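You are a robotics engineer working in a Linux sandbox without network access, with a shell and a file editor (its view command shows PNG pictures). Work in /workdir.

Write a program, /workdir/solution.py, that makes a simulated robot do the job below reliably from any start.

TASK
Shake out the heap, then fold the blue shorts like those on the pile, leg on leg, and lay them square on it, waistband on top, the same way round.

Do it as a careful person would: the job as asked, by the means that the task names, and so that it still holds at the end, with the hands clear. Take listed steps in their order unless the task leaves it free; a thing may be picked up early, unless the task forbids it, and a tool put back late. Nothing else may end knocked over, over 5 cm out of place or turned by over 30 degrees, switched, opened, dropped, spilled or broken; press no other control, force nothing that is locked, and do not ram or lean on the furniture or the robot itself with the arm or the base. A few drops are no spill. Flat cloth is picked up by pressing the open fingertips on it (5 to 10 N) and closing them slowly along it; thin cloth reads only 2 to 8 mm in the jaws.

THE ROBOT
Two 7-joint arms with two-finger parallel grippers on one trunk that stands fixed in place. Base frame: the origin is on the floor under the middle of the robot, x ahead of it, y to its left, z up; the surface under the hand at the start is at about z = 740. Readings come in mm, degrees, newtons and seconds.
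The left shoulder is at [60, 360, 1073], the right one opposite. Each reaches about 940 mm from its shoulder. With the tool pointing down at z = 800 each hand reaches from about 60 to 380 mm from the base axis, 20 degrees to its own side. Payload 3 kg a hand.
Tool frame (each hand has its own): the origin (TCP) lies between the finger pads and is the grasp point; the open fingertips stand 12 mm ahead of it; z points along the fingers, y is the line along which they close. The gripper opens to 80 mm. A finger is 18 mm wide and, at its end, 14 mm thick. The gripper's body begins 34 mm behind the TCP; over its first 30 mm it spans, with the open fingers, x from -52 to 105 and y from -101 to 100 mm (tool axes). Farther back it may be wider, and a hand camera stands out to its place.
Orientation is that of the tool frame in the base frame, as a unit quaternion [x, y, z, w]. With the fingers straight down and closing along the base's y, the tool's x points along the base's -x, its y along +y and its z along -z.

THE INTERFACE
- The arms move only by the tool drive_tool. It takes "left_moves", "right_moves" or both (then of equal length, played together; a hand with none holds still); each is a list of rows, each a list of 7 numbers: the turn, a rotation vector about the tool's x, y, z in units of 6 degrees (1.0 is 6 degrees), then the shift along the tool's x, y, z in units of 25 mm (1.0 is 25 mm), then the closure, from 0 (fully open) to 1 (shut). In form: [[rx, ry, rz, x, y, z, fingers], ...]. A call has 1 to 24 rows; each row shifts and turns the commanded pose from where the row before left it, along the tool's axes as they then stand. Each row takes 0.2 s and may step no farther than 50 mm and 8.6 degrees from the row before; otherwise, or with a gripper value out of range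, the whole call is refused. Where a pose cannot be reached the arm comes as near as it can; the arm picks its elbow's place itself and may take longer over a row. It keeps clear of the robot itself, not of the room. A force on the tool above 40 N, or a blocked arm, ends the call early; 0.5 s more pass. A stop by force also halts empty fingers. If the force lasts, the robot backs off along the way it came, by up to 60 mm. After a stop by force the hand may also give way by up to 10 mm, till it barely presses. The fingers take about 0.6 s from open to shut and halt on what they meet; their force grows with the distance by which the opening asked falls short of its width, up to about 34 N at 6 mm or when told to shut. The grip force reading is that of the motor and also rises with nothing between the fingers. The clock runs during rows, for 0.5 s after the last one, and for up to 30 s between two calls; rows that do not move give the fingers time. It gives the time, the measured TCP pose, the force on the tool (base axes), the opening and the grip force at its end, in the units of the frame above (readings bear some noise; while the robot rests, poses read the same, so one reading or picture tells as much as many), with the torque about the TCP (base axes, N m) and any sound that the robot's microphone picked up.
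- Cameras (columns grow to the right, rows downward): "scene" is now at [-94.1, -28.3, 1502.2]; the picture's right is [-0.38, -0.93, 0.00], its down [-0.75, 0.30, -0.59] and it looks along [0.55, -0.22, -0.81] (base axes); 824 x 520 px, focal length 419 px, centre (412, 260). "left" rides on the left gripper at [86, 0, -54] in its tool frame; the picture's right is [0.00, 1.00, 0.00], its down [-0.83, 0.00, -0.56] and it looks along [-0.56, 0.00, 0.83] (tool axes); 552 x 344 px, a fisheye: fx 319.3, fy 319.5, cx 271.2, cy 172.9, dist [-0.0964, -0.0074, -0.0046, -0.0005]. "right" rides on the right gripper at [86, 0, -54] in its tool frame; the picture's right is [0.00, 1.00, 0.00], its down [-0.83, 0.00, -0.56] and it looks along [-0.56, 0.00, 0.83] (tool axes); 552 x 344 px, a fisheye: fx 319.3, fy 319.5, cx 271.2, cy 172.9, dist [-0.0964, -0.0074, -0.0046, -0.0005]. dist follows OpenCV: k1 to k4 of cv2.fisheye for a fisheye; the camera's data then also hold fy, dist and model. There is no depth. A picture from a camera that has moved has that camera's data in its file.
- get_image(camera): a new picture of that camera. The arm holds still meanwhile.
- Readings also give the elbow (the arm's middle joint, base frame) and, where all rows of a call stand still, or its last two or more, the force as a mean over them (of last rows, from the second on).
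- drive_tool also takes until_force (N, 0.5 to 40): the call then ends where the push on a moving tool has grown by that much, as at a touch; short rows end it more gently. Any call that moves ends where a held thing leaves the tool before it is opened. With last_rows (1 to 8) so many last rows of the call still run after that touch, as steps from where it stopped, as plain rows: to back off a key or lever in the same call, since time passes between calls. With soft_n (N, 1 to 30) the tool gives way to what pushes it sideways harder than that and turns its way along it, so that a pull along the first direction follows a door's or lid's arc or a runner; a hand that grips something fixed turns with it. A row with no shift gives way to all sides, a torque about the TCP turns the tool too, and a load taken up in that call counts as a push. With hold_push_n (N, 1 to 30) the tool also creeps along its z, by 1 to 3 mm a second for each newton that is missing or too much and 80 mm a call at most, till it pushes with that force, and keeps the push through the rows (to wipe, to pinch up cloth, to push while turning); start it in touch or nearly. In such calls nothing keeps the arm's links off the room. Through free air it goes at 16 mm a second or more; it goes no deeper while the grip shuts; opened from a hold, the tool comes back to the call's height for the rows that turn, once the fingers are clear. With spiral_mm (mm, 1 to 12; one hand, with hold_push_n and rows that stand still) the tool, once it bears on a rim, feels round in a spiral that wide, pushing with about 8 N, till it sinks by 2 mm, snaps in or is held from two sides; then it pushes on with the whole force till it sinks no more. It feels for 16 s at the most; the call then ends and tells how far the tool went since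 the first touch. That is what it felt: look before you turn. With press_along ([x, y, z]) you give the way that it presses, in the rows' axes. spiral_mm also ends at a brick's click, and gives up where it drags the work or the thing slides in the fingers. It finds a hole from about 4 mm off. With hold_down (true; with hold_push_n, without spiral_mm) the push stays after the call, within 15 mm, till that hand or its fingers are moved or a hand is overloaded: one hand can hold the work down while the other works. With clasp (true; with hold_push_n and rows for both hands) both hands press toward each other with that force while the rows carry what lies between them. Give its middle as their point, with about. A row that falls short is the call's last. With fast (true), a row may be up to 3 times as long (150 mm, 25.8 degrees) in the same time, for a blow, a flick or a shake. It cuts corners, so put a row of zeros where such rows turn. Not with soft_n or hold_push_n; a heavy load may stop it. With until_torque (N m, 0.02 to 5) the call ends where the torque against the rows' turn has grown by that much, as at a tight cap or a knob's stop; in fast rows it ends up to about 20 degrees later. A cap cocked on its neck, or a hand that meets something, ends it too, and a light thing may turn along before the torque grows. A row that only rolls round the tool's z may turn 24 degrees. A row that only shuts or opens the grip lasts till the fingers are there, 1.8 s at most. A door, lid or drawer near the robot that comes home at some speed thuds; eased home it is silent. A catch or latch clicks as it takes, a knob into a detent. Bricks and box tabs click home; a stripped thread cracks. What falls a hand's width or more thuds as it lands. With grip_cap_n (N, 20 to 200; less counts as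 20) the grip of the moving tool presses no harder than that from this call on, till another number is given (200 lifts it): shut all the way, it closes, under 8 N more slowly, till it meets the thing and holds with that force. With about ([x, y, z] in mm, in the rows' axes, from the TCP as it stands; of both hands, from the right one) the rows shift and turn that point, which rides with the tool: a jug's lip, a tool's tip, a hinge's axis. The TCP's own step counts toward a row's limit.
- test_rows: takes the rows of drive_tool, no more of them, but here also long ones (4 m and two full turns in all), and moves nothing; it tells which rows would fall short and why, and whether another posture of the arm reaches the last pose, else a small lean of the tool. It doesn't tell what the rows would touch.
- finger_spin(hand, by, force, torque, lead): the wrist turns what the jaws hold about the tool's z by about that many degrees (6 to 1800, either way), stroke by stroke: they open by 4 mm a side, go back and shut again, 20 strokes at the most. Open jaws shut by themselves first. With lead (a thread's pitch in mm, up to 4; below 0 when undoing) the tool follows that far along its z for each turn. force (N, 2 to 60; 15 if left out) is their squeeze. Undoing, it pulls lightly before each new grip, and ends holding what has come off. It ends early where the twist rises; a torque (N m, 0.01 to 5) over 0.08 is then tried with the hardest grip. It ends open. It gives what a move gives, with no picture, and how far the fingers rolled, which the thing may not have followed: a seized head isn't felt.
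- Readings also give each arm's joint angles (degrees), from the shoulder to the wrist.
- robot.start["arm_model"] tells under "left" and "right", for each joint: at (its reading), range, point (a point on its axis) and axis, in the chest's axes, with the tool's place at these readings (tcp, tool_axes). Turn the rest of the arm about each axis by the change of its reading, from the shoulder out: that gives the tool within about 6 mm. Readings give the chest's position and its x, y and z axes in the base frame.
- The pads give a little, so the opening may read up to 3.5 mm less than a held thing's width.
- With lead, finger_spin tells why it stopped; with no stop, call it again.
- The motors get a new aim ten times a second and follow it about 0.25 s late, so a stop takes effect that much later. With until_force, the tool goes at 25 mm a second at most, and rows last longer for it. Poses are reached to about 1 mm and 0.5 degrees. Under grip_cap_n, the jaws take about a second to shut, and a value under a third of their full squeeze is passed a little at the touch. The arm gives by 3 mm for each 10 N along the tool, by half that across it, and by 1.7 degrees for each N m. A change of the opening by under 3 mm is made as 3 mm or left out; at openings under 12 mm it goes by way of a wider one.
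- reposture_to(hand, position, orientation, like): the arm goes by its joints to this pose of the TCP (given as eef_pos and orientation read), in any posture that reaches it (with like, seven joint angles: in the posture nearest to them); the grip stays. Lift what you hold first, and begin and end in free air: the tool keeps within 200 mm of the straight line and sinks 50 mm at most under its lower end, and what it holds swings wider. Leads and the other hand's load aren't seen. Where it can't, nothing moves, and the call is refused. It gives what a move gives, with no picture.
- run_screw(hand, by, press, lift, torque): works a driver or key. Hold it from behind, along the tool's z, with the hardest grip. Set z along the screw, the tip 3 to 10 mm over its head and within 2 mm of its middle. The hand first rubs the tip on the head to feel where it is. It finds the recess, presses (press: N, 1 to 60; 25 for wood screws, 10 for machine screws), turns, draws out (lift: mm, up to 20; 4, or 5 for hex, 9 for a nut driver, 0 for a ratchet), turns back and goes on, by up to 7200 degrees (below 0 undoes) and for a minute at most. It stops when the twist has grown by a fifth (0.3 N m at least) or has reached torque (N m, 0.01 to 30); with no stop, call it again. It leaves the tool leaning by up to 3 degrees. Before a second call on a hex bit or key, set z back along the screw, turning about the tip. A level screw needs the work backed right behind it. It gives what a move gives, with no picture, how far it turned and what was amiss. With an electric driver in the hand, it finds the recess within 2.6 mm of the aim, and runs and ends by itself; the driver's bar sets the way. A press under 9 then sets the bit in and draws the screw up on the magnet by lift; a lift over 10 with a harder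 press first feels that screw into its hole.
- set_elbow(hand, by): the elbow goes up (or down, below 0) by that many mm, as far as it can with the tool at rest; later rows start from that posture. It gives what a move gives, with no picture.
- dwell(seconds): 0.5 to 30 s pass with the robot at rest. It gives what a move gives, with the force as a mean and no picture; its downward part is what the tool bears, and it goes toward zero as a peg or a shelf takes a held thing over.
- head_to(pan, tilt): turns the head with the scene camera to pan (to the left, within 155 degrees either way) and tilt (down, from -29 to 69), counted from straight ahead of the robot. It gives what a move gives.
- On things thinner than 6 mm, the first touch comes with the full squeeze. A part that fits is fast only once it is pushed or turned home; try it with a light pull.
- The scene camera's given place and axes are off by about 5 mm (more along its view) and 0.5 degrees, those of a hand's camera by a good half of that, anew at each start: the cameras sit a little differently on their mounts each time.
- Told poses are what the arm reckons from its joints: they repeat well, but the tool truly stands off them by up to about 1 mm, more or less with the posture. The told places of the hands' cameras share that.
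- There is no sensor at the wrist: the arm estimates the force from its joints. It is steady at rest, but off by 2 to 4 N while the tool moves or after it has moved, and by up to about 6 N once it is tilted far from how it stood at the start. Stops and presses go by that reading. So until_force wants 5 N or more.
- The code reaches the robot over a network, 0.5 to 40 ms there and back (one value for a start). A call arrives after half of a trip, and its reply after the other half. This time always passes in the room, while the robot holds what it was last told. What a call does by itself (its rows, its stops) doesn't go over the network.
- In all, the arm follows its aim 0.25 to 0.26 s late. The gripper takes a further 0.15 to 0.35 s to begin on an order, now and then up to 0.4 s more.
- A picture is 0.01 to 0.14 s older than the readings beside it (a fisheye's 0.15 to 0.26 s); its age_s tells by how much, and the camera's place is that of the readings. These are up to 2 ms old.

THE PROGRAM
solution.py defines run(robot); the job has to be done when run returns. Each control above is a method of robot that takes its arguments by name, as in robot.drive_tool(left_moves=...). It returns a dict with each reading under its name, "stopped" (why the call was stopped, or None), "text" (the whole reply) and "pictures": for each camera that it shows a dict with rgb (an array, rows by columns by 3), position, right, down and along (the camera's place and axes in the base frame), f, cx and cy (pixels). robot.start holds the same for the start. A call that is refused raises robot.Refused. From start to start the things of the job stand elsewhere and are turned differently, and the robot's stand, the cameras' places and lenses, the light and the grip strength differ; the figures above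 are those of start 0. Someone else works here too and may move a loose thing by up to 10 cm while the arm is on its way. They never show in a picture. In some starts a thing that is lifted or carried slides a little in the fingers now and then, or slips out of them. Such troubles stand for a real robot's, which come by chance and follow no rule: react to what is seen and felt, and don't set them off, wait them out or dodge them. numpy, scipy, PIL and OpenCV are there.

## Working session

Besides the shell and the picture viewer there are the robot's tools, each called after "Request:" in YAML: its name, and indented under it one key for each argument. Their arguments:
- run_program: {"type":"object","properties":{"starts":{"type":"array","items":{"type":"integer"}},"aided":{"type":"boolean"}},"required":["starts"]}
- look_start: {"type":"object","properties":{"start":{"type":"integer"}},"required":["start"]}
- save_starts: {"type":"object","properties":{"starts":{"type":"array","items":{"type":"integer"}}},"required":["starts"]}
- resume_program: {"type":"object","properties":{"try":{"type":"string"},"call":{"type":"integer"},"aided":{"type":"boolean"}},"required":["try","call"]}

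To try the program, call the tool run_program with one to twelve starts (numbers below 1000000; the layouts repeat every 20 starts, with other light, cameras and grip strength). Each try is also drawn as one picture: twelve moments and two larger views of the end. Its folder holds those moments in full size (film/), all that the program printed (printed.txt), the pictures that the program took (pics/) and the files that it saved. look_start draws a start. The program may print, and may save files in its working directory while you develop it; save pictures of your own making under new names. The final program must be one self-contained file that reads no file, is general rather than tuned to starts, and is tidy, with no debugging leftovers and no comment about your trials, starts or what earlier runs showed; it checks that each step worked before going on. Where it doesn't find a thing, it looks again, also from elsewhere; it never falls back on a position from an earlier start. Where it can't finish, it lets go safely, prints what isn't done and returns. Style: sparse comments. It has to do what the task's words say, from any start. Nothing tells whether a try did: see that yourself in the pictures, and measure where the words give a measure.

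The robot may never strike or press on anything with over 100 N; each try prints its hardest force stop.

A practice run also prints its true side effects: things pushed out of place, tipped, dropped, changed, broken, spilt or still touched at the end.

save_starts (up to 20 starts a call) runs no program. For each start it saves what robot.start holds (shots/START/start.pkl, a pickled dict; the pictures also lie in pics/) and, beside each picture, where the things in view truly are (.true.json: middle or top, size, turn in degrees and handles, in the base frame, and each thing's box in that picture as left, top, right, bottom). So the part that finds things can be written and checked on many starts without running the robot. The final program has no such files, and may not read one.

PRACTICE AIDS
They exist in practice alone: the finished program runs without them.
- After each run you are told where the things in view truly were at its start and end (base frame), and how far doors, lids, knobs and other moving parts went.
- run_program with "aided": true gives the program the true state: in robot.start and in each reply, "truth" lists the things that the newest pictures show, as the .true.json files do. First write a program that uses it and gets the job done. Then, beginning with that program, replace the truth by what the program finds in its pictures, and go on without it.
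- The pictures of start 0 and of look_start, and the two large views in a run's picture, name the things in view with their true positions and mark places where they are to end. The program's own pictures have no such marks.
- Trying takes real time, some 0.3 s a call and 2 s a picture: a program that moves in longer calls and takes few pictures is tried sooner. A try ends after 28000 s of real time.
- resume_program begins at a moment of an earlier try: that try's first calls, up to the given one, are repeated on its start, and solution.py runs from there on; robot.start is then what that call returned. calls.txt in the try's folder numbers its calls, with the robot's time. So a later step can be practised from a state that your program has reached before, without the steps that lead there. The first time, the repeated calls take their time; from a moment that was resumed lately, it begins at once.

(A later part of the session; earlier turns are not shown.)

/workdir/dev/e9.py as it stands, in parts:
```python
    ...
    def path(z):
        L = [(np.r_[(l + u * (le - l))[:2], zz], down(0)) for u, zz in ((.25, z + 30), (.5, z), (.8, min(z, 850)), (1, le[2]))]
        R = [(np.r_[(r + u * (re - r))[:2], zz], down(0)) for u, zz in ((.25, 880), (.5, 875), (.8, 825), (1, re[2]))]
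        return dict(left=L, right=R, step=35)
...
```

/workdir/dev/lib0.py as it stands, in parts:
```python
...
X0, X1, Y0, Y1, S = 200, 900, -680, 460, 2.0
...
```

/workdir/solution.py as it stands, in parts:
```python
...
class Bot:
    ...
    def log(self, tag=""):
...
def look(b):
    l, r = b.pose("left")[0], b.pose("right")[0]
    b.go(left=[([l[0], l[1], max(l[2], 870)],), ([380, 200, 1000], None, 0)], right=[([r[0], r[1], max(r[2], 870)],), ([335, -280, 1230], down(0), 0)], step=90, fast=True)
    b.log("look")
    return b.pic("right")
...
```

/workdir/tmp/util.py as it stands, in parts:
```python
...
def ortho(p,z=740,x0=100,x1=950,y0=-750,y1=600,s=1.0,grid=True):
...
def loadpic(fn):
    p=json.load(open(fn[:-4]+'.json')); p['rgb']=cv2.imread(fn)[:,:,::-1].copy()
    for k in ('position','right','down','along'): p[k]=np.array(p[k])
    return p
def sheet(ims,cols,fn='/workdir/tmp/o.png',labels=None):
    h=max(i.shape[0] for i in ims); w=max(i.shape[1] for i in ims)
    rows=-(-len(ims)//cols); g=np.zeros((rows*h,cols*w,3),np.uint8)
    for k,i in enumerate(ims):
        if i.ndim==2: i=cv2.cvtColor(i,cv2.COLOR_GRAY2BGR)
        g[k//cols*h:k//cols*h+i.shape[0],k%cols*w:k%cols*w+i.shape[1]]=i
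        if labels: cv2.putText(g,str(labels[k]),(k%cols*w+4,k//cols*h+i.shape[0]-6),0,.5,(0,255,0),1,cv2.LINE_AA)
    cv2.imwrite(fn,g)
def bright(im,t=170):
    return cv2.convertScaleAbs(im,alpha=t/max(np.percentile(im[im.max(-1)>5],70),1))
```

View /workdir/tmp/o.png

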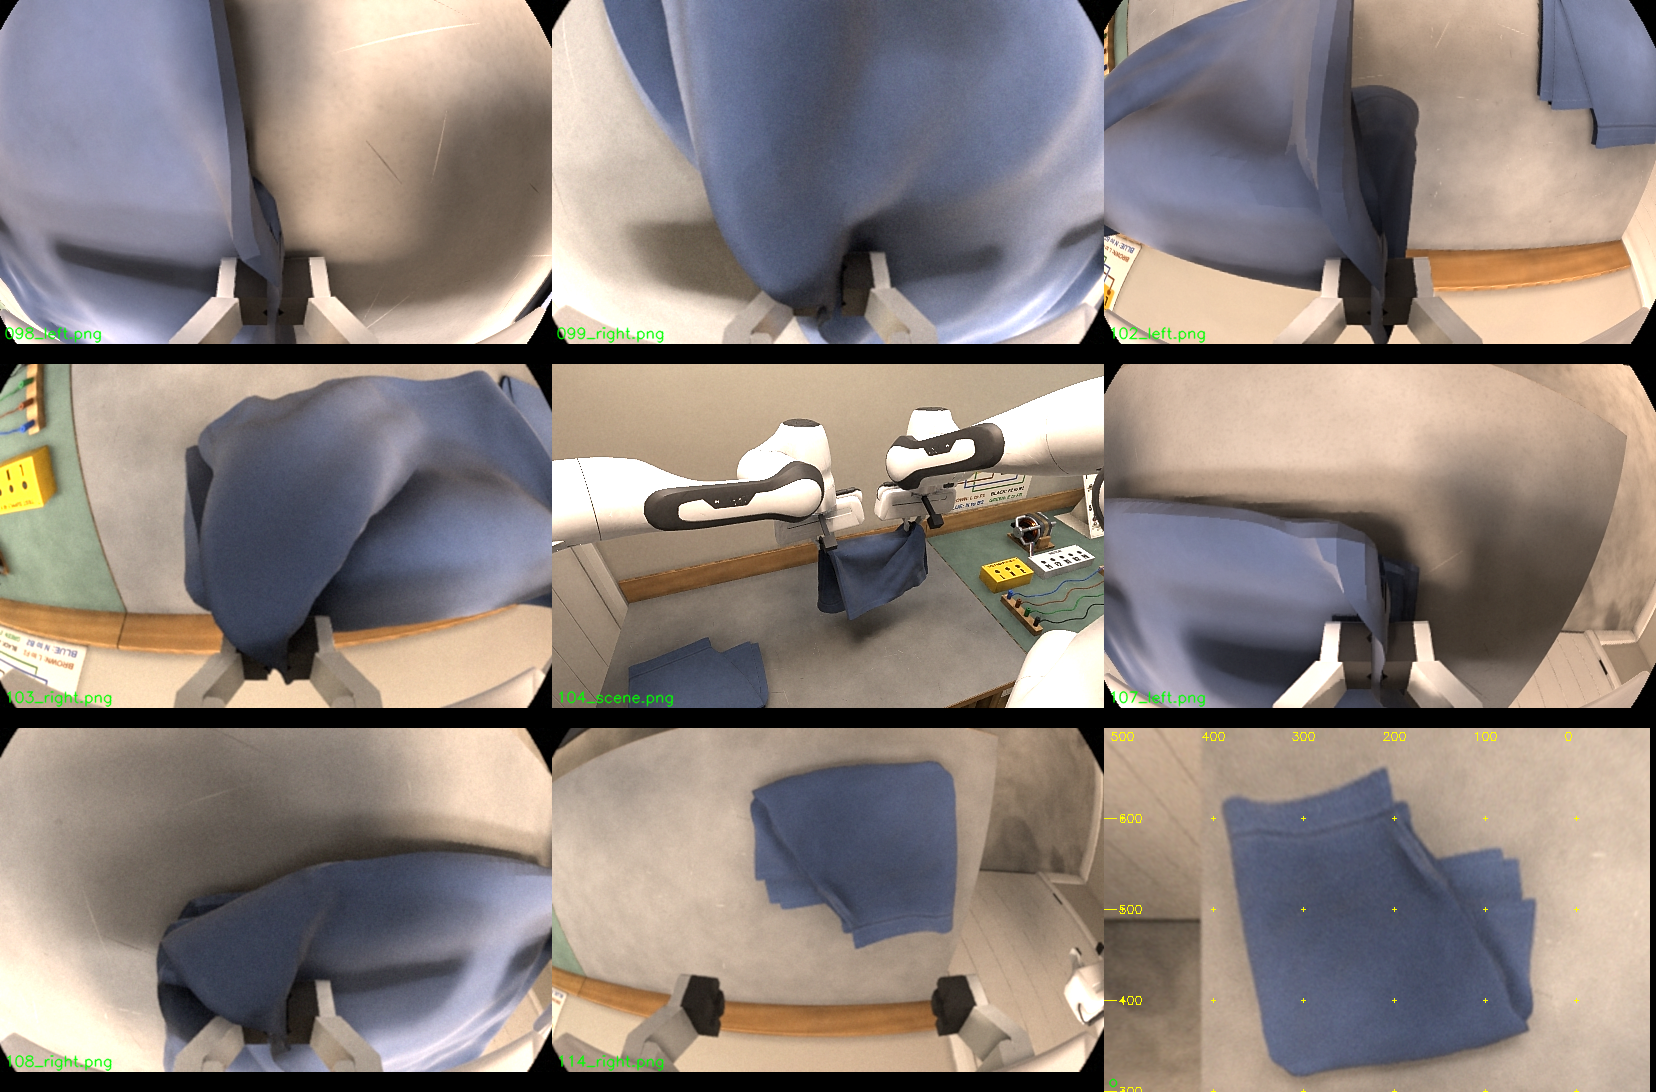

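View /workdir/runs/013_start1/film.png

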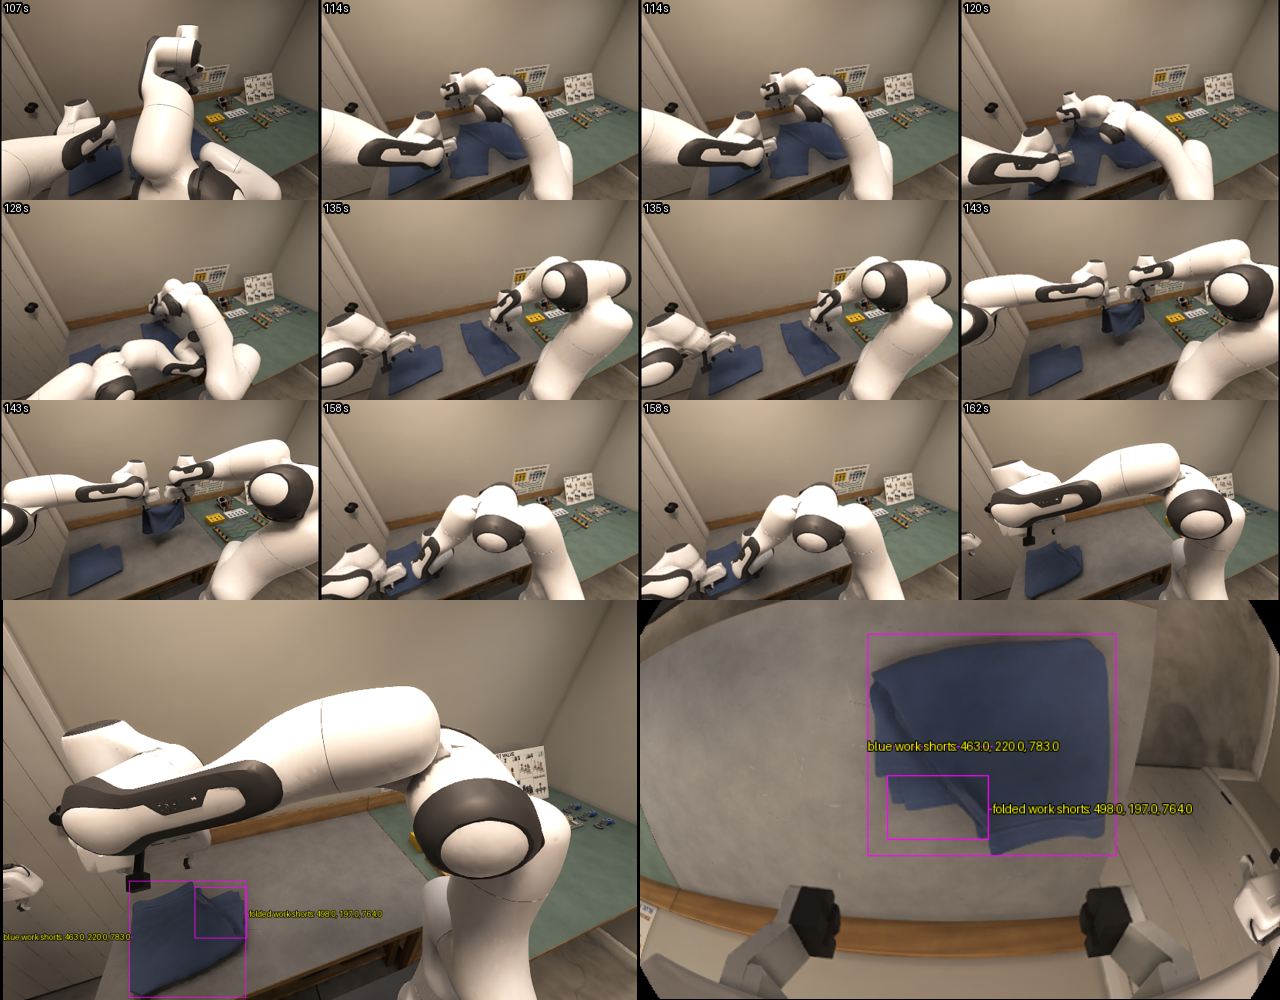

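```bash
cd /workdir/tmp; python3 -c "
from util import *
import glob
ims=[];lb=[]
for r in ('005','006','007','008','009'):
  for f in sorted(glob.glob(f'../runs/{r}_start1/pics/*right.png')):
    p=loadpic(f)
    if p['position'][2]>1100 and p['position'][0]<300 and '/000' not in f:
        ims.append(bright(ortho(p,745,250,880,-680,118,2.0))); lb.append(r+f[-14:])
sheet(ims,4,labels=lb)"
```

```text
(no output)
```

View /workdir/tmp/o.png

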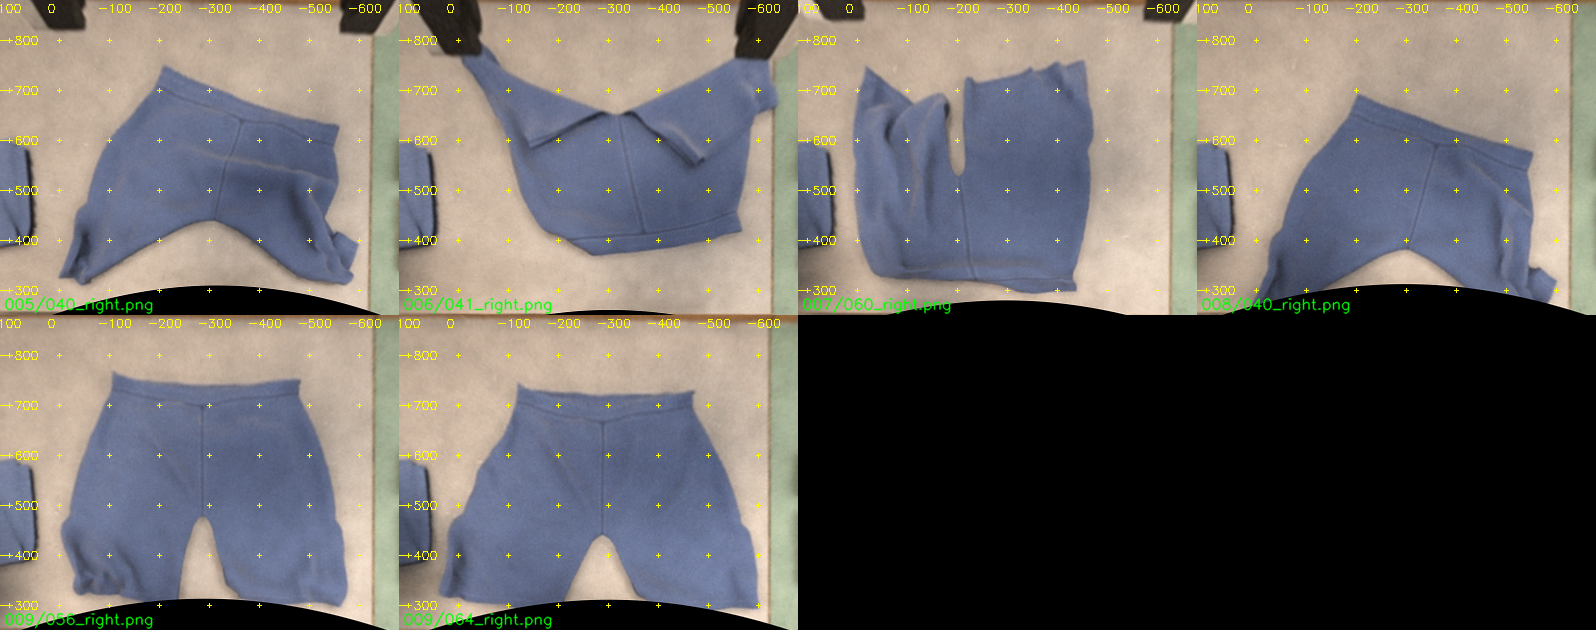

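```bash
mkdir -p /workdir/src; cd /workdir; cat > src/a_arms.py <<'EOF'
"""Shake out a heap of shorts, fold them leg on leg and lay them on the pile."""
import cv2
import numpy as np
from scipy.spatial.transform import Rotation

HANDS = ("left", "right")
SHOULDER = {"left": np.array([60.0, 360, 1073]), "right": np.array([60.0, -360, 1073])}
WRIST_RANGE = (255, 702)
TABLE = 740
TOUCH = TABLE + 16  # TCP height with the fingertips on flat cloth
UP = np.array([0, 0, 1.0])


class Setback(Exception):
    """A step did not work; the job goes on from a new look."""


def unit(v):
    return np.asarray(v, float) / max(np.linalg.norm(v), 1e-9)


def heading(v):
    return float(np.degrees(np.arctan2(v[1], v[0])))


def towards(degrees):
    return np.array([np.cos(np.radians(degrees)), np.sin(np.radians(degrees))])


def left_of(v):
    return np.array([-v[1], v[0]])


def above(xy, z):
    return np.array([xy[0], xy[1], z], float)


def turn(axis, degrees):
    return Rotation.from_euler(axis, degrees, degrees=True).as_matrix()


def down(yaw=0, lean=0, roll=0):
    """Fingers down, closing along y; lean tips them forward, roll to the left."""
    return turn("z", yaw) @ turn("y", -lean) @ turn("x", roll) @ np.diag([-1.0, 1, -1])


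def rotation_between(a, b):
    return Rotation.from_matrix(a.T @ b).as_rotvec(degrees=True)


def wrist_distance(hand, position, frame):
    arm = position - 207 * frame[:, 2] - SHOULDER[hand]
    along = arm @ frame[:, 2]
    return np.hypot(along, np.sqrt(max(arm @ arm - along ** 2, 0)) - 88)


def within_reach(hand, position, frame):
    """The frame, tilted just as much as the arm needs to get there."""
    nearest, farthest = WRIST_RANGE
    distance = wrist_distance(hand, position, frame)
    if nearest <= distance <= farthest:
        return frame
    sign = 1 if distance > farthest else -1
    axis = sign * unit(np.cross(-UP, position - SHOULDER[hand]))
    low, high = 0.0, np.radians(80 if sign > 0 else 35)
    for _ in range(10):
        middle = (low + high) / 2
        distance = wrist_distance(hand, position, Rotation.from_rotvec(axis * middle).as_matrix() @ frame)
        if distance > farthest if sign > 0 else distance < nearest:
            low = middle
        else:
            high = middle
    return Rotation.from_rotvec(axis * high).as_matrix() @ frame


def upright(hand, xy, yaw, roll=0):
    """The least lean about the closing line that reaches the table at xy, or None."""
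    for lean in sorted(range(-20, 21, 2), key=abs):
        frame = down(yaw, lean, roll)
        if WRIST_RANGE[0] <= wrist_distance(hand, above(xy, TOUCH), frame) <= WRIST_RANGE[1]:
            return frame
    return None


def opened(width):
    return 1 - width / 80


class Arms:
    """Moves the hands through waypoints (position, frame, closure); None keeps a value."""

    def __init__(self, robot):
        self.robot = robot
        self.state = robot.start
        self.closure = {hand: float(self.width(hand) < 15) for hand in HANDS}

    def at(self, hand):
        return np.array(self.state[hand + "_eef_pos"], float)

    def frame(self, hand):
        return Rotation.from_quat(self.state[hand + "_orientation"]).as_matrix()

    def width(self, hand):
        return self.state[hand + "_width"]

    def holds(self, hand):
        return self.closure[hand] == 1 and 1.2 < self.width(hand) < 30

    def span(self):
        return float(np.linalg.norm(self.at("left") - self.at("right")))

    def picture(self, hand):
        return self.robot.get_image(camera=hand)["pictures"][hand]

    def raise_elbow(self, hand):
        try:
            self.state = self.robot.set_elbow(hand=hand, by=200)
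        except self.robot.Refused:
            pass

    def play(self, tracks, **options):
        """Runs the rows; True if an until_force ended them."""
        held = [hand for hand in HANDS if self.holds(hand)]
        for first in range(0, len(next(iter(tracks.values()))), 24):
            moves = {}
            for hand, track in tracks.items():
                position, frame, rows = self.at(hand), self.frame(hand), []
                for goal, goal_frame, closure in track[first:first + 24]:
                    shift = frame.T @ (goal - position) / 25
                    rows.append([float(v) for v in (*rotation_between(frame, goal_frame) / 6, *shift, closure)])
                    position, frame = goal, goal_frame
                moves[hand + "_moves"] = rows
            try:
                self.state = self.robot.drive_tool(**moves, **options)
            except self.robot.Refused as refusal:
                raise Setback(f"a move was refused: {refusal}")
            for hand in tracks:
                self.closure[hand] = moves[hand + "_moves"][-1][6]
            for hand in held:
                if self.closure[hand] == 1 and not self.holds(hand):
                    raise Setback(f"the cloth slipped from the {hand} hand")
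            if self.state["stopped"]:
                if "until_force" in options:
                    return True
                raise Setback(f"a move was stopped: {self.state['stopped']}")
            for hand, track in tracks.items():
                error = self.at(hand) - track[first:first + 24][-1][0]
                if np.linalg.norm(error[:2] if "hold_push_n" in options else error) > 20:
                    raise Setback(f"the {hand} hand fell short")
        return False

    def move(self, step=47, rest=0, **options):
        ways = {hand: options.pop(hand) for hand in HANDS if hand in options}
        ways = {hand: way if isinstance(way, list) else [way] for hand, way in ways.items()}
        if step > 49:
            options["fast"] = True
        most = 22 if step > 49 else 8
        start = {hand: (self.at(hand), self.frame(hand), self.closure[hand]) for hand in ways}
        last, tracks = dict(start), {hand: [] for hand in ways}
        for leg in range(max(map(len, ways.values()))):
            goal = {}
            for hand, way in ways.items():
                given = (*way[min(leg, len(way) - 1)], None, None)
                position, frame, closure = (old if new is None else new for old, new in zip(start[hand], given))
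                goal[hand] = (np.array(position, float), frame, closure)
            count = max(1, *(int(np.ceil(max(np.linalg.norm(goal[h][0] - start[h][0]) / step,
                                             np.linalg.norm(rotation_between(start[h][1], goal[h][1])) / most)))
                             for h in ways))
            shares, done = list(np.arange(count, 0, -1) / count), 0.0
            while shares:
                row = {hand: self.between(hand, start[hand], goal[hand], shares[-1]) for hand in ways}
                turned = max(np.linalg.norm(rotation_between(last[hand][1], row[hand][1])) for hand in ways)
                if turned > most + 0.3 and shares[-1] - done > 1e-3:
                    shares.append((done + shares[-1]) / 2)
                    continue
                done, last = shares.pop(), row
                for hand in ways:
                    tracks[hand].append(row[hand])
            start = goal
        return self.play({hand: track + track[-1:] * rest for hand, track in tracks.items()}, **options)

    @staticmethod
    def between(hand, start, goal, share):
        position = start[0] + share * (goal[0] - start[0])
        frame = start[1] @ Rotation.from_rotvec(share * rotation_between(start[1], goal[1]), degrees=True).as_matrix()
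        closure = goal[2] if share == 1 else start[2] + share * (goal[2] - start[2])
        return position, within_reach(hand, position, frame), closure

    def move_pair(self, middles, span, **options):
        """Carries an edge that hangs between the hands, across the robot's front."""
        side = np.array([0, span / 2, 0])
        return self.move(left=[(middle + side, down(-90)) for middle in np.array(middles, float)],
                         right=[(middle - side, down(90)) for middle in np.array(middles, float)], **options)

    def press_and_shut(self, hands, wait=2):
        tracks = {}
        for hand in hands:
            pose = (self.at(hand), self.frame(hand))
            tracks[hand] = [(*pose, self.closure[hand])] * wait + [(*pose, 1.0)]
        self.play(tracks, hold_push_n=7)
EOF
cat > src/b_eyes.py <<'EOF'


BENCH = (235, 880, -680, 440)


def project(picture, points):
    rays = points - np.asarray(picture["position"])
    x, y, z = (rays @ np.asarray(picture[axis]) for axis in ("right", "down", "along"))
    radius = np.hypot(x, y) + 1e-9
    angle = np.arctan2(radius, z)
    bent = angle * np.polyval([*picture["dist"][::-1], 1], angle ** 2)
    scale = np.where(angle < 0.92, bent, 10) / radius
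    return np.stack([picture["cx"] + picture["f"] * scale * x, picture["cy"] + picture["fy"] * scale * y], -1)


class View:
    """A hand camera's picture, laid out on a level plane."""

    def __init__(self, picture, box=BENCH, z=TABLE + 4, cell=2.0):
        self.cell = cell
        self.xy = np.stack(np.meshgrid(np.arange(box[0], box[1], cell), np.arange(box[2], box[3], cell),
                                       indexing="ij"), -1)
        pixels = project(picture, np.dstack([self.xy, np.full(self.xy.shape[:2], z)])).astype(np.float32)
        rgb = cv2.GaussianBlur(picture["rgb"].astype(np.float32), (0, 0), 0.9)
        self.rgb = cv2.remap(rgb, pixels[..., 0], pixels[..., 1], cv2.INTER_LINEAR)
        rows, columns = rgb.shape[:2]
        self.seen = ((pixels >= 1) & (pixels <= (columns - 2, rows - 2))).all(-1)
        logs = np.log(self.rgb + 4)
        self.tint = logs[..., 2:] - logs[..., :2]

    def table_tint(self):
        x, y = self.xy[..., 0], self.xy[..., 1]
        tints = self.tint[self.seen & (x > 280) & (x < 850) & (y > -600) & (y < 410) & (self.rgb.min(-1) > 35)]
        return np.median(tints[tints[:, 0] <= np.percentile(tints[:, 0], 50)], axis=0)

    def blue(self, table_tint):
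        mask = (self.tint - table_tint > (0.22, 0.13)).all(-1) & self.seen & (self.rgb.max(-1) > 10)
        kernel = np.ones((3, 3), np.uint8)
        mask = cv2.morphologyEx(mask.astype(np.uint8), cv2.MORPH_OPEN, kernel)
        return cv2.morphologyEx(mask, cv2.MORPH_CLOSE, kernel) > 0

    def inside(self, polygon, margin=0):
        mask = np.zeros(self.seen.shape, np.uint8)
        cells = np.round((polygon - self.xy[0, 0]) / self.cell)[:, ::-1].astype(np.int32)
        cv2.fillPoly(mask, [cells], 1)
        if margin:
            cv2.polylines(mask, [cells], True, int(margin > 0), int(2 * abs(margin) / self.cell))
        return mask > 0

    def shapes(self, mask, least=3000):
        """The patches of a mask, the largest first."""
        contours, _ = cv2.findContours(mask.astype(np.uint8), cv2.RETR_EXTERNAL, cv2.CHAIN_APPROX_NONE)
        found = [Shape(self, contour[:, 0, ::-1] * self.cell + self.xy[0, 0]) for contour in contours
                 if cv2.contourArea(contour) * self.cell ** 2 > least]
        return sorted(found, key=lambda shape: -shape.area)


class Shape:
    """The outline of a patch of cloth, in base x and y."""

    def __init__(self, view, outline):
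        self.view, self.outline = view, outline
        self.mask = view.inside(outline)
        self.points = view.xy[self.mask]
        self.area = len(self.points) * view.cell ** 2
        self.middle = self.points.mean(0)

    def extreme(self, direction):
        reach = self.outline @ direction
        return self.outline[reach > reach.max() - 1.5].mean(0)

    def farthest_from(self, point):
        return self.outline[np.argmax(np.linalg.norm(self.outline - point, axis=1))]

    def pointing(self, tip):
        """The way a tip of the shape points."""
        return unit(tip - self.points[np.linalg.norm(self.points - tip, axis=1) < 60].mean(0))

    def thickest(self):
        depth = cv2.distanceTransform(np.pad(self.mask, 1).astype(np.uint8), cv2.DIST_L2, 5)[1:-1, 1:-1]
        return self.view.xy[np.unravel_index(np.argmax(depth), depth.shape)]

    def edge(self, origin, along, outward, steps):
        """How far the shape reaches outward, at each of those steps along a line."""
        s, t = (self.points - origin) @ along, (self.points - origin) @ outward
        return np.array([t[np.abs(s - step) < 4].max(initial=-999) for step in steps])


class Grip:
    """A place to pinch: a point of an edge, and that edge's outward direction.

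    With a side, the point is a corner, which ends the edge on that side; a tip has side 0."""

    def __init__(self, point, outward, side=None):
        self.point, self.outward, self.side = np.array(point, float), unit(outward), side

    def place(self, shape):
        """The point for the TCP on this shape, or None if the shape does not fit."""
        along = left_of(self.outward)
        near = shape.points[np.linalg.norm(shape.points - self.point, axis=1) < 55]
        if len(near) * shape.view.cell ** 2 < 300:
            return None
        point = self.point
        if self.side is not None:
            reach = near @ unit(self.outward + self.side * along)
            point = near[reach > reach.max() - (2 if self.side else 20)].mean(0) - 22 * self.side * along
        strip = near[np.abs((near - point) @ along) < 8]
        if not len(strip):
            return None
        point = point + self.outward * ((strip - point) @ self.outward).max()
        return point if np.linalg.norm(point - self.point) < 48 else None
EOF
cat > src/c_job.py <<'EOF'


LOOK = ((320, -300, 1250), down(0, -2), 0)
PARK = ((390, 230, 1130), down(0, -4), 0)


def closing_yaw(hand, outward):
    """The yaw that closes the jaws along outward, with the wrist near its middle."""
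    easy = -55 if hand == "left" else 55
    return (heading(outward) + 90 - easy + 90) % 180 - 90 + easy


def tip_grip(shape, tip):
    return Grip(tip, shape.pointing(tip), 0)


def waist_grips(shape):
    """Grips for both ends of a waistband that lies nearest the robot, or None."""
    left, right = shape.extreme(towards(145)), shape.extreme(towards(-145))
    width = np.linalg.norm(left - right)
    if not 280 < width < 415:
        return None
    outward = left_of(unit(left - right))
    if np.abs(shape.edge(right, unit(left - right), outward, np.arange(20, width - 20, 10))).max() > 40:
        return None
    return {"left": Grip(left, outward, -1), "right": Grip(right, outward, 1)}


def tip_grips(shape):
    tip = shape.extreme(towards(180))
    tips = sorted((tip, shape.farthest_from(tip)), key=lambda point: -point[1])
    return {hand: tip_grip(shape, point) for hand, point in zip(HANDS, tips)}


class Job:
    def __init__(self, robot):
        self.arms = Arms(robot)
        self.tint = {}
        self.pile = None

    def view(self, hand, **where):
        """A new top view from that hand, and what is blue in it."""
        view = View(self.arms.picture(hand), **where)
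        if hand not in self.tint:
            self.tint[hand] = view.table_tint()
        return view, view.blue(self.tint[hand])

    def cloth(self, hand, **where):
        view, blue = self.view(hand, **where)
        shapes = view.shapes(blue & ~view.inside(self.pile.outline, 18), least=400)
        if not shapes:
            raise Setback("the shorts are not in view")
        return shapes[0]

    def stand_back(self):
        arms = self.arms
        lift = {hand: (above(arms.at(hand), max(arms.at(hand)[2], 880)),) for hand in HANDS}
        arms.move(step=90, left=[lift["left"], PARK, PARK], right=[lift["right"], (arms.at("right") * (1, 1, 0) + (0, 0, max(arms.at("right")[2], 950)),), LOOK], rest=1)

    def find_pile(self):
        view, blue = self.view("left", z=TABLE + 30)
        self.pile = max(view.shapes(blue), key=lambda shape: shape.middle[1])

    def pinch(self, grips, opening=50):
        """Takes an edge with each of these hands, after a close look at it."""
        arms = self.arms
        frames = {hand: upright(hand, grip.point, closing_yaw(hand, grip.outward)) for hand, grip in grips.items()}
        if any(frame is None for frame in frames.values()):
            raise Setback("an edge lies out of reach")
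        for hand in reversed(grips):
            arms.move(step=90, **{hand: [(above(grips[hand].point, max(arms.at(hand)[2] - 150, 900)), frames[hand], opened(opening)),
                                         (above(grips[hand].point, TOUCH + 95),)]}, rest=1)
        for deeper in (0, 8, 16):
            ways = {}
            for hand, grip in grips.items():
                if not arms.holds(hand):
                    x, y = grip.point
                    point = grip.place(self.cloth(hand, box=(x - 90, x + 90, y - 90, y + 90), cell=1.0))
                    if point is None:
                        raise Setback("the edge is not where it was seen")
                    point = point - grip.outward * (deeper + 5 * (grip.side == 0))
                    ways[hand] = [(above(point, TOUCH + 50), frames[hand]), (above(point, TOUCH + 16),), (above(point, TOUCH + 5),)]
            arms.move(**ways)
            arms.press_and_shut(ways)
            empty = [hand for hand in grips if not arms.holds(hand)]
            if not empty:
                return
            arms.move(**{hand: [(None, None, opened(opening)), (above(grips[hand].point, TOUCH + 95),)] for hand in empty}, rest=1)
        raise Setback("the fingers did not catch the edge")

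    def pick_heap(self, shape):
        arms = self.arms
        arms.move(step=90, right=(above(shape.thickest(), 1030), down(0), 0), rest=1)
        point = self.cloth("right", z=TABLE + 30).thickest()
        arms.move(right=[(above(point, 900),), (above(point, TOUCH + 35),)])
        arms.press_and_shut(["right"], wait=6)
        if not arms.holds("right"):
            raise Setback("the fingers did not catch the heap")

    def shake_and_trail(self):
        """Shakes what the right hand holds and draws it out on the table; gives its free tip."""
        arms = self.arms
        top = np.array([430.0, -280, 1470])
        arms.move(step=90, right=[(arms.at("right") + 200 * UP,), (top, down(60))])
        arms.move(step=130, right=[(top + (0, 0, dz),) for dz in (-120, 0) * 3])
        arms.move(right=((340, -110, 1460),), rest=2)
        arms.move(right=((740, -550, 950), down(45)))
        arms.move(step=90, left=((335, -105, 1100), down(-48, 6), 0), rest=1)
        shape = self.cloth("left")
        return tip_grip(shape, shape.extreme(towards(132)))

    def string_out(self, shape):
        """The lowest tip of hanging cloth is a corner: takes the shorts by two of those."""
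        arms = self.arms
        self.pick_heap(shape)
        for regrasps in range(4):
            tip = self.shake_and_trail()
            length = np.linalg.norm(tip.point - arms.at("right")[:2])
            self.note(f"trail {length:.0f} {tip.point.round()}")
            if length > 440 or regrasps == 3:
                return self.pinch({"left": tip})
            arms.move(step=70, left=PARK, right=((750, -560, 800),))
            arms.move(right=[(None, None, 0), ((750, -560, 940),)])
            self.pinch({"right": tip})

    def shake_and_lay(self, widest):
        """Shakes the shorts between both hands and lays them down, the held edge farthest."""
        arms = self.arms
        span = min(max(arms.span() - 4, 270), widest)
        arms.move(**{hand: (above(arms.at(hand), max(arms.at(hand)[2], 900)),) for hand in HANDS})
        arms.move_pair([(500, -280, 1310)], span, step=70)
        if span < widest - 20:
            taut = arms.move_pair([(500, -280, 1310)], widest, step=5, until_force=6)
            span = arms.span() - 10 * taut
        self.note(f"span {span:.0f}")
        arms.move_pair([(560, -280, 1350), (450, -280, 1280)] * 2, span, step=140)
        arms.move_pair([(270, -300, 1290)], span, rest=3)
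        arms.move_pair([(290, -300, 1200), (440, -300, 1040), (700, -300, 810), (735, -300, TOUCH + 8)], span)
        self.sweep_off({hand: np.array([1.0, 0]) for hand in HANDS})

    def sweep_off(self, outwards, length=45):
        """Lets go, and strokes the edges that stood in the jaws flat."""
        arms = self.arms
        arms.move(**{hand: (None, None, opened(16)) for hand in outwards})
        arms.move(step=15, **{hand: (arms.at(hand) + above(length * outward, 0),) for hand, outward in outwards.items()})

    def note(self, text):
        pass

    def let_go(self):
        arms = self.arms
        for hand in HANDS:
            if arms.holds(hand):
                arms.move(**{hand: [(above(arms.at(hand), max(arms.at(hand)[2], 900)),), ((500, -160 if hand == "left" else -440, 830),)]})
        arms.move(left=(None, None, 0), right=(None, None, 0))

    def work(self):
        self.stand_back()
        self.find_pile()
        laid = 0
        for _ in range(4):
            try:
                shape = self.cloth("right")
                self.note("look")
                grips = waist_grips(shape) if laid else None
                if grips:
                    self.pinch(grips)
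                    self.shake_and_lay(self.arms.span())
                    self.stand_back()
                    self.cloth("right")
                    self.note("done")
                    return
                if laid == 1:
                    self.pinch(tip_grips(shape))
                else:
                    laid = 0
                    self.string_out(shape)
                self.shake_and_lay(540)
                laid += 1
            except Setback as setback:
                print(setback)
                laid = 0
                self.let_go()
            self.stand_back()
        self.cloth("right")


def run(robot):
    Job(robot).work()
EOF
cat > src/z_dev.py <<'EOF'


def _note(s): open("log.txt", "a").write(s + "\n")
_f = lambda v: "[" + " ".join(f"{x:.0f}" for x in v) + "]"
def _line(arms, tag):
    r = arms.state
    s = f"{tag} t={r['clock']:.0f} n={_N[0]}"
    for h in HANDS:
        s += f" {h[0].upper()}{_f(r[h + '_eef_pos'])} w{r[h + '_width']:.1f} F{_f(r[h + '_ft_force'])}"
    for t in r.get("truth", []) or []:
        if t.get("name", "").startswith("blue"):
            s += " | " + " ".join(_f(c) for c in t["own_corners"]) + f" o{t['lies_open']} top{t['top_z']:.0f}"
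            for h in HANDS:
                if arms.holds(h):
                    d = np.linalg.norm(np.array(t["own_corners"]) - arms.at(h), axis=1)
                    s += f" {h[0].upper()}={['h0', 'h1', 'w1', 'w0'][d.argmin()]}+{d.min():.0f}"
    _note(s)
_N = [0]
Job.note = lambda self, text: _line(self.arms, text)
_play = Arms.play
def _logged_play(self, tracks, **kw):
    try:
        return _play(self, tracks, **kw)
    except Setback as e:
        _line(self, "SETBACK " + str(e)[:90] + " goal " + " ".join(_f(t[-1][0]) for t in tracks.values()))
        raise
    finally:
        extra = [l for l in self.state["text"].split("\n") if not l.startswith(("stops so", "left_", "right_", "chest", "head", "clock", "truth", "left joints", "right joints"))]
        if extra: _note(f"   note t={self.state['clock']} {str(extra)[:300]}")
        if "hold_push_n" in kw: _line(self, "pinch")
Arms.play = _logged_play
class _Counting:
    def __init__(self, robot): self._r = robot
    def __getattr__(self, name):
        v = getattr(self._r, name)
        if name in ("start", "Refused"): return v
        def call(**kw):
            out = v(**kw); _N[0] += 1
            return out
        return call
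_run = run
def run(robot):
    (_experiment if "_experiment" in globals() else _run)(_Counting(robot))
EOF
cat > mk.sh <<'EOF'
#!/bin/bash
cd /workdir; cat src/a_arms.py src/b_eyes.py src/c_job.py src/z_dev.py $1 > solution.py; python3 -c "import solution"
EOF
chmod +x mk.sh; ./mk.sh; cat > tmp/fake.py <<'EOF'
import sys; sys.path.insert(0,'/workdir')
import solution as S
from util import *
p=loadpic('/workdir/runs/006_start1/pics/041_right.png')
v=S.View(p); sh=v.shapes(v.blue(v.table_tint()))
print([(s.area,s.middle) for s in sh]); g=S.waist_grips(sh[0]); print(g and [(k,x.point,x.outward,x.place(sh[0]),S.closing_yaw(k,x.outward)) for k,x in g.items()])
print([(k,x.point,x.outward,x.place(sh[0]),S.closing_yaw(k,x.outward)) for k,x in S.tip_grips(sh[0]).items()])
print(np.round(S.down(0,0,10)[:,2],2),np.round(S.down(0,10)[:,2],2), sh[0].thickest())
EOF
cd tmp; python3 fake.py; rm -f log.txt
```

```text
[(154208.0, array([ 567.33793318, -348.81744138])), (73640.0, array([506.56632265, 214.15448126]))]
None
[('left', array([ 371., -279.]), array([-0.98611165,  0.16608377]), array([ 369.67334517, -277.87692705]), -99.56019891043826), ('right', array([ 765., -616.]), array([ 0.76885815, -0.63941938]), array([ 764.76034126, -616.28817328]), 50.251462513853355)]
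[ 0.    0.17 -0.98] [ 0.17  0.   -0.98] [ 533. -424.]
```

Request:
run_program:
  starts: [0,1,2,3,4,5,7,8,10,13,14,18]
  aided: true

```text
start 0: the program ran to its end; ended at 136 s after 68 calls; force stops 0; side effects: none; picture: runs/014_start0/film.png
truly, at the start (base frame, mm): blue work shorts middle [463.0, -174.0, 774.0], its own corners (two of the hem, then the upper outer ends) [[484.0, -218.0, 741.0], [495.0, -106.0, 741.0], [501.0, -96.0, 766.0], [501.0, -213.0, 762.0]], the middle of its top edge [462.0, -91.0, 784.0], 18% lying open; folded work shorts middle [559.0, 233.0, 764.0], turned -88.0 degrees; folded work shorts middle [549.0, 229.0, 748.0], turned -90.0 degrees
truly, at the end (base frame, mm): blue work shorts middle [508.0, -311.0, 749.0], its own corners (two of the hem, then the upper outer ends) [[303.0, -529.0, 742.0], [284.0, -49.0, 752.0], [729.0, -140.0, 752.0], [726.0, -455.0, 749.0]], the middle of its top edge [682.0, -291.0, 771.0], 83% lying open; folded work shorts middle [559.0, 233.0, 764.0], turned -88.0 degrees; folded work shorts middle [549.0, 229.0, 748.0], turned -90.0 degrees
a move was refused: row 5 steps farther than a row can; nothing moved
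the fingers did not catch the heap
the fingers did not catch the heap

start 1: the program ran to its end; ended at 168 s after 89 calls; force stops 0; side effects: none; picture: runs/014_start1/film.png
truly, at the start (base frame, mm): blue work shorts middle [444.0, -144.0, 773.0], its own corners (two of the hem, then the upper outer ends) [[398.0, -134.0, 741.0], [407.0, -263.0, 741.0], [512.0, -262.0, 745.0], [537.0, -114.0, 742.0]], the middle of its top edge [464.0, -220.0, 741.0], 18% lying open; folded work shorts middle [498.0, 197.0, 764.0], turned -79.0 degrees; folded work shorts middle [491.0, 199.0, 748.0], turned -81.0 degrees
truly, at the end (base frame, mm): blue work shorts middle [530.0, -254.0, 748.0], its own corners (two of the hem, then the upper outer ends) [[705.0, -518.0, 744.0], [371.0, -375.0, 741.0], [414.0, -18.0, 748.0], [695.0, -83.0, 757.0]], the middle of its top edge [519.0, -48.0, 745.0], 76% lying open; folded work shorts middle [498.0, 197.0, 764.0], turned -79.0 degrees; folded work shorts middle [491.0, 199.0, 748.0], turned -81.0 degrees
the fingers did not catch the edge
an edge lies out of reach

start 2: the program ran to its end; ended at 124 s after 68 calls; force stops 0; side effects: none; picture: runs/014_start2/film.png
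truly, at the start (base frame, mm): blue work shorts middle [444.0, -144.0, 773.0], its own corners (two of the hem, then the upper outer ends) [[398.0, -134.0, 741.0], [407.0, -263.0, 741.0], [512.0, -262.0, 745.0], [537.0, -114.0, 742.0]], the middle of its top edge [464.0, -220.0, 741.0], 18% lying open; folded work shorts middle [510.0, 204.0, 764.0], turned -77.0 degrees; folded work shorts middle [502.0, 207.0, 748.0], turned -79.0 degrees
truly, at the end (base frame, mm): blue work shorts middle [502.0, -304.0, 745.0], its own corners (two of the hem, then the upper outer ends) [[260.0, -573.0, 754.0], [275.0, -14.0, 754.0], [733.0, -132.0, 749.0], [729.0, -458.0, 752.0]], the middle of its top edge [696.0, -316.0, 754.0], 91% lying open; folded work shorts middle [510.0, 204.0, 764.0], turned -77.0 degrees; folded work shorts middle [502.0, 207.0, 748.0], turned -79.0 degrees
a move was refused: row 6 steps farther than a row can; nothing moved
the fingers did not catch the heap
the fingers did not catch the heap

start 3: the program ran to its end; ended at 124 s after 67 calls; force stops 0; side effects: none; picture: runs/014_start3/film.png
truly, at the start (base frame, mm): blue work shorts middle [463.0, -174.0, 774.0], its own corners (two of the hem, then the upper outer ends) [[484.0, -218.0, 741.0], [495.0, -106.0, 741.0], [501.0, -96.0, 766.0], [501.0, -213.0, 762.0]], the middle of its top edge [462.0, -91.0, 784.0], 18% lying open; folded work shorts middle [549.0, 244.0, 764.0], turned -86.0 degrees; folded work shorts middle [540.0, 243.0, 748.0], turned -87.0 degrees
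truly, at the end (base frame, mm): blue work shorts middle [569.0, -241.0, 752.0], its own corners (two of the hem, then the upper outer ends) [[734.0, -582.0, 743.0], [288.0, -67.0, 755.0], [753.0, -22.0, 764.0], [449.0, -220.0, 774.0]], the middle of its top edge [580.0, -98.0, 745.0], 54% lying open; folded work shorts middle [549.0, 244.0, 764.0], turned -86.0 degrees; folded work shorts middle [540.0, 243.0, 748.0], turned -87.0 degrees
the fingers did not catch the heap
the fingers did not catch the heap

start 4: the program ran to its end; ended at 165 s after 88 calls; force stops 0; side effects: none; picture: runs/014_start4/film.png
truly, at the start (base frame, mm): blue work shorts middle [456.0, -185.0, 773.0], its own corners (two of the hem, then the upper outer ends) [[502.0, -196.0, 741.0], [493.0, -67.0, 741.0], [388.0, -67.0, 745.0], [363.0, -216.0, 742.0]], the middle of its top edge [436.0, -110.0, 741.0], 18% lying open; folded work shorts middle [499.0, 202.0, 764.0], turned -79.0 degrees; folded work shorts middle [492.0, 204.0, 748.0], turned -80.0 degrees
truly, at the end (base frame, mm): blue work shorts middle [552.0, -322.0, 749.0], its own corners (two of the hem, then the upper outer ends) [[367.0, -529.0, 742.0], [308.0, -117.0, 750.0], [725.0, -145.0, 751.0], [698.0, -467.0, 762.0]], the middle of its top edge [663.0, -309.0, 776.0], 79% lying open; folded work shorts middle [499.0, 202.0, 764.0], turned -79.0 degrees; folded work shorts middle [492.0, 204.0, 748.0], turned -80.0 degrees
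a move was refused: row 7 steps farther than a row can; nothing moved
the fingers did not catch the heap

start 5: the program ran to its end; ended at 136 s after 68 calls; force stops 0; side effects: none; picture: runs/014_start5/film.png
truly, at the start (base frame, mm): blue work shorts middle [456.0, -186.0, 773.0], its own corners (two of the hem, then the upper outer ends) [[502.0, -196.0, 741.0], [493.0, -67.0, 741.0], [388.0, -68.0, 745.0], [363.0, -216.0, 742.0]], the middle of its top edge [436.0, -110.0, 741.0], 18% lying open; folded work shorts middle [476.0, 155.0, 764.0], turned -93.0 degrees; folded work shorts middle [465.0, 154.0, 748.0], turned -95.0 degrees
truly, at the end (base frame, mm): blue work shorts middle [593.0, -306.0, 746.0], its own corners (two of the hem, then the upper outer ends) [[374.0, -568.0, 741.0], [391.0, -34.0, 744.0], [724.0, -115.0, 751.0], [699.0, -490.0, 751.0]], the middle of its top edge [684.0, -300.0, 748.0], 79% lying open; folded work shorts middle [476.0, 155.0, 764.0], turned -93.0 degrees; folded work shorts middle [465.0, 154.0, 748.0], turned -95.0 degrees

start 7: the program ran to its end; ended at 125 s after 68 calls; force stops 0; side effects: none; picture: runs/014_start7/film.png
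truly, at the start (base frame, mm): blue work shorts middle [437.0, -156.0, 774.0], its own corners (two of the hem, then the upper outer ends) [[416.0, -112.0, 741.0], [405.0, -224.0, 741.0], [399.0, -234.0, 766.0], [399.0, -117.0, 762.0]], the middle of its top edge [438.0, -239.0, 784.0], 18% lying open; folded work shorts middle [492.0, 219.0, 764.0], turned -98.0 degrees; folded work shorts middle [483.0, 224.0, 748.0], turned -100.0 degrees
truly, at the end (base frame, mm): blue work shorts middle [501.0, -305.0, 747.0], its own corners (two of the hem, then the upper outer ends) [[271.0, -559.0, 742.0], [310.0, -59.0, 743.0], [732.0, -138.0, 749.0], [725.0, -449.0, 750.0]], the middle of its top edge [679.0, -279.0, 759.0], 88% lying open; folded work shorts middle [492.0, 219.0, 764.0], turned -98.0 degrees; folded work shorts middle [483.0, 224.0, 748.0], turned -100.0 degrees
a move was refused: row 7 steps farther than a row can; nothing moved
the fingers did not catch the heap
the fingers did not catch the heap

start 8: the program ran to its end; ended at 153 s after 84 calls; force stops 0; side effects: none; picture: runs/014_start8/film.png
truly, at the start (base frame, mm): blue work shorts middle [456.0, -185.0, 773.0], its own corners (two of the hem, then the upper outer ends) [[502.0, -196.0, 741.0], [493.0, -67.0, 741.0], [388.0, -67.0, 745.0], [363.0, -216.0, 742.0]], the middle of its top edge [436.0, -110.0, 741.0], 18% lying open; folded work shorts middle [554.0, 175.0, 764.0], turned -92.0 degrees; folded work shorts middle [544.0, 172.0, 748.0], turned -93.0 degrees
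truly, at the end (base frame, mm): blue work shorts middle [530.0, -302.0, 751.0], its own corners (two of the hem, then the upper outer ends) [[752.0, -573.0, 744.0], [700.0, -9.0, 766.0], [454.0, -115.0, 750.0], [376.0, -445.0, 742.0]], the middle of its top edge [362.0, -267.0, 743.0], 53% lying open; folded work shorts middle [554.0, 175.0, 764.0], turned -92.0 degrees; folded work shorts middle [544.0, 172.0, 748.0], turned -93.0 degrees
the fingers did not catch the edge
the fingers did not catch the heap

start 10: the program ran to its end; ended at 129 s after 68 calls; force stops 0; side effects: none; picture: runs/014_start10/film.png
truly, at the start (base frame, mm): blue work shorts middle [463.0, -174.0, 774.0], its own corners (two of the hem, then the upper outer ends) [[484.0, -218.0, 741.0], [495.0, -106.0, 741.0], [501.0, -96.0, 766.0], [501.0, -213.0, 762.0]], the middle of its top edge [462.0, -91.0, 784.0], 18% lying open; folded work shorts middle [532.0, 216.0, 764.0], turned -93.0 degrees; folded work shorts middle [521.0, 215.0, 748.0], turned -95.0 degrees
truly, at the end (base frame, mm): blue work shorts middle [505.0, -308.0, 748.0], its own corners (two of the hem, then the upper outer ends) [[273.0, -581.0, 745.0], [336.0, -106.0, 743.0], [730.0, -147.0, 748.0], [724.0, -436.0, 749.0]], the middle of its top edge [688.0, -268.0, 770.0], 80% lying open; folded work shorts middle [532.0, 216.0, 764.0], turned -93.0 degrees; folded work shorts middle [521.0, 215.0, 748.0], turned -95.0 degrees
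a move was refused: row 5 steps farther than a row can; nothing moved
the fingers did not catch the heap
the fingers did not catch the heap

start 13: the program ran to its end; ended at 219 s after 110 calls; force stops 0; side effects: none; picture: runs/014_start13/film.png
truly, at the start (base frame, mm): blue work shorts middle [437.0, -156.0, 774.0], its own corners (two of the hem, then the upper outer ends) [[416.0, -112.0, 741.0], [405.0, -224.0, 741.0], [399.0, -234.0, 766.0], [399.0, -117.0, 762.0]], the middle of its top edge [438.0, -239.0, 784.0], 18% lying open; folded work shorts middle [560.0, 153.0, 764.0], turned -95.0 degrees; folded work shorts middle [549.0, 155.0, 748.0], turned -96.0 degrees
truly, at the end (base frame, mm): blue work shorts middle [508.0, -309.0, 750.0], its own corners (two of the hem, then the upper outer ends) [[313.0, -524.0, 742.0], [360.0, -86.0, 742.0], [728.0, -133.0, 751.0], [715.0, -445.0, 750.0]], the middle of its top edge [701.0, -293.0, 761.0], 76% lying open; folded work shorts middle [560.0, 153.0, 764.0], turned -95.0 degrees; folded work shorts middle [549.0, 155.0, 748.0], turned -96.0 degrees
a move was refused: row 1 steps farther than a row can; nothing moved
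a move was refused: row 6 steps farther than a row can; nothing moved

start 14: the program ran to its end; ended at 95 s after 55 calls; force stops 0; side effects: none; picture: runs/014_start14/film.png
truly, at the start (base frame, mm): blue work shorts middle [456.0, -185.0, 773.0], its own corners (two of the hem, then the upper outer ends) [[502.0, -196.0, 741.0], [493.0, -67.0, 741.0], [388.0, -67.0, 745.0], [363.0, -216.0, 742.0]], the middle of its top edge [436.0, -110.0, 741.0], 18% lying open; folded work shorts middle [550.0, 201.0, 764.0], turned -82.0 degrees; folded work shorts middle [542.0, 202.0, 748.0], turned -83.0 degrees
truly, at the end (base frame, mm): blue work shorts middle [545.0, -273.0, 747.0], its own corners (two of the hem, then the upper outer ends) [[745.0, -562.0, 749.0], [741.0, 7.0, 743.0], [364.0, -59.0, 755.0], [319.0, -427.0, 752.0]], the middle of its top edge [328.0, -247.0, 742.0], 72% lying open; folded work shorts middle [550.0, 201.0, 764.0], turned -82.0 degrees; folded work shorts middle [542.0, 202.0, 748.0], turned -83.0 degrees
an edge lies out of reach
the fingers did not catch the heap
the fingers did not catch the heap

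start 18: the program ran to its end; ended at 125 s after 68 calls; force stops 0; side effects: none; picture: runs/014_start18/film.png
truly, at the start (base frame, mm): blue work shorts middle [437.0, -156.0, 774.0], its own corners (two of the hem, then the upper outer ends) [[416.0, -112.0, 741.0], [405.0, -224.0, 741.0], [399.0, -234.0, 766.0], [399.0, -117.0, 762.0]], the middle of its top edge [438.0, -239.0, 784.0], 18% lying open; folded work shorts middle [559.0, 146.0, 764.0], turned -98.0 degrees; folded work shorts middle [550.0, 151.0, 748.0], turned -99.0 degrees
truly, at the end (base frame, mm): blue work shorts middle [501.0, -304.0, 746.0], its own corners (two of the hem, then the upper outer ends) [[271.0, -574.0, 752.0], [276.0, -32.0, 747.0], [729.0, -125.0, 753.0], [726.0, -450.0, 750.0]], the middle of its top edge [690.0, -275.0, 752.0], 89% lying open; folded work shorts middle [559.0, 146.0, 764.0], turned -98.0 degrees; folded work shorts middle [550.0, 151.0, 748.0], turned -99.0 degrees
a move was refused: row 7 steps farther than a row can; nothing moved
the fingers did not catch the heap
the fingers did not catch the heap
```

```bash
cd /workdir; ls runs
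```

```text
002_start5
003_start0
004_start0
004_start1
004_start4
004_start7
005_start1
006_start1
007_start1
008_start1
009_start1
010_start1
011_start1
012_start1
013_start1
014_start0
014_start1
014_start10
014_start13
014_start14
014_start18
014_start2
014_start3
014_start4
014_start5
014_start7
014_start8
```

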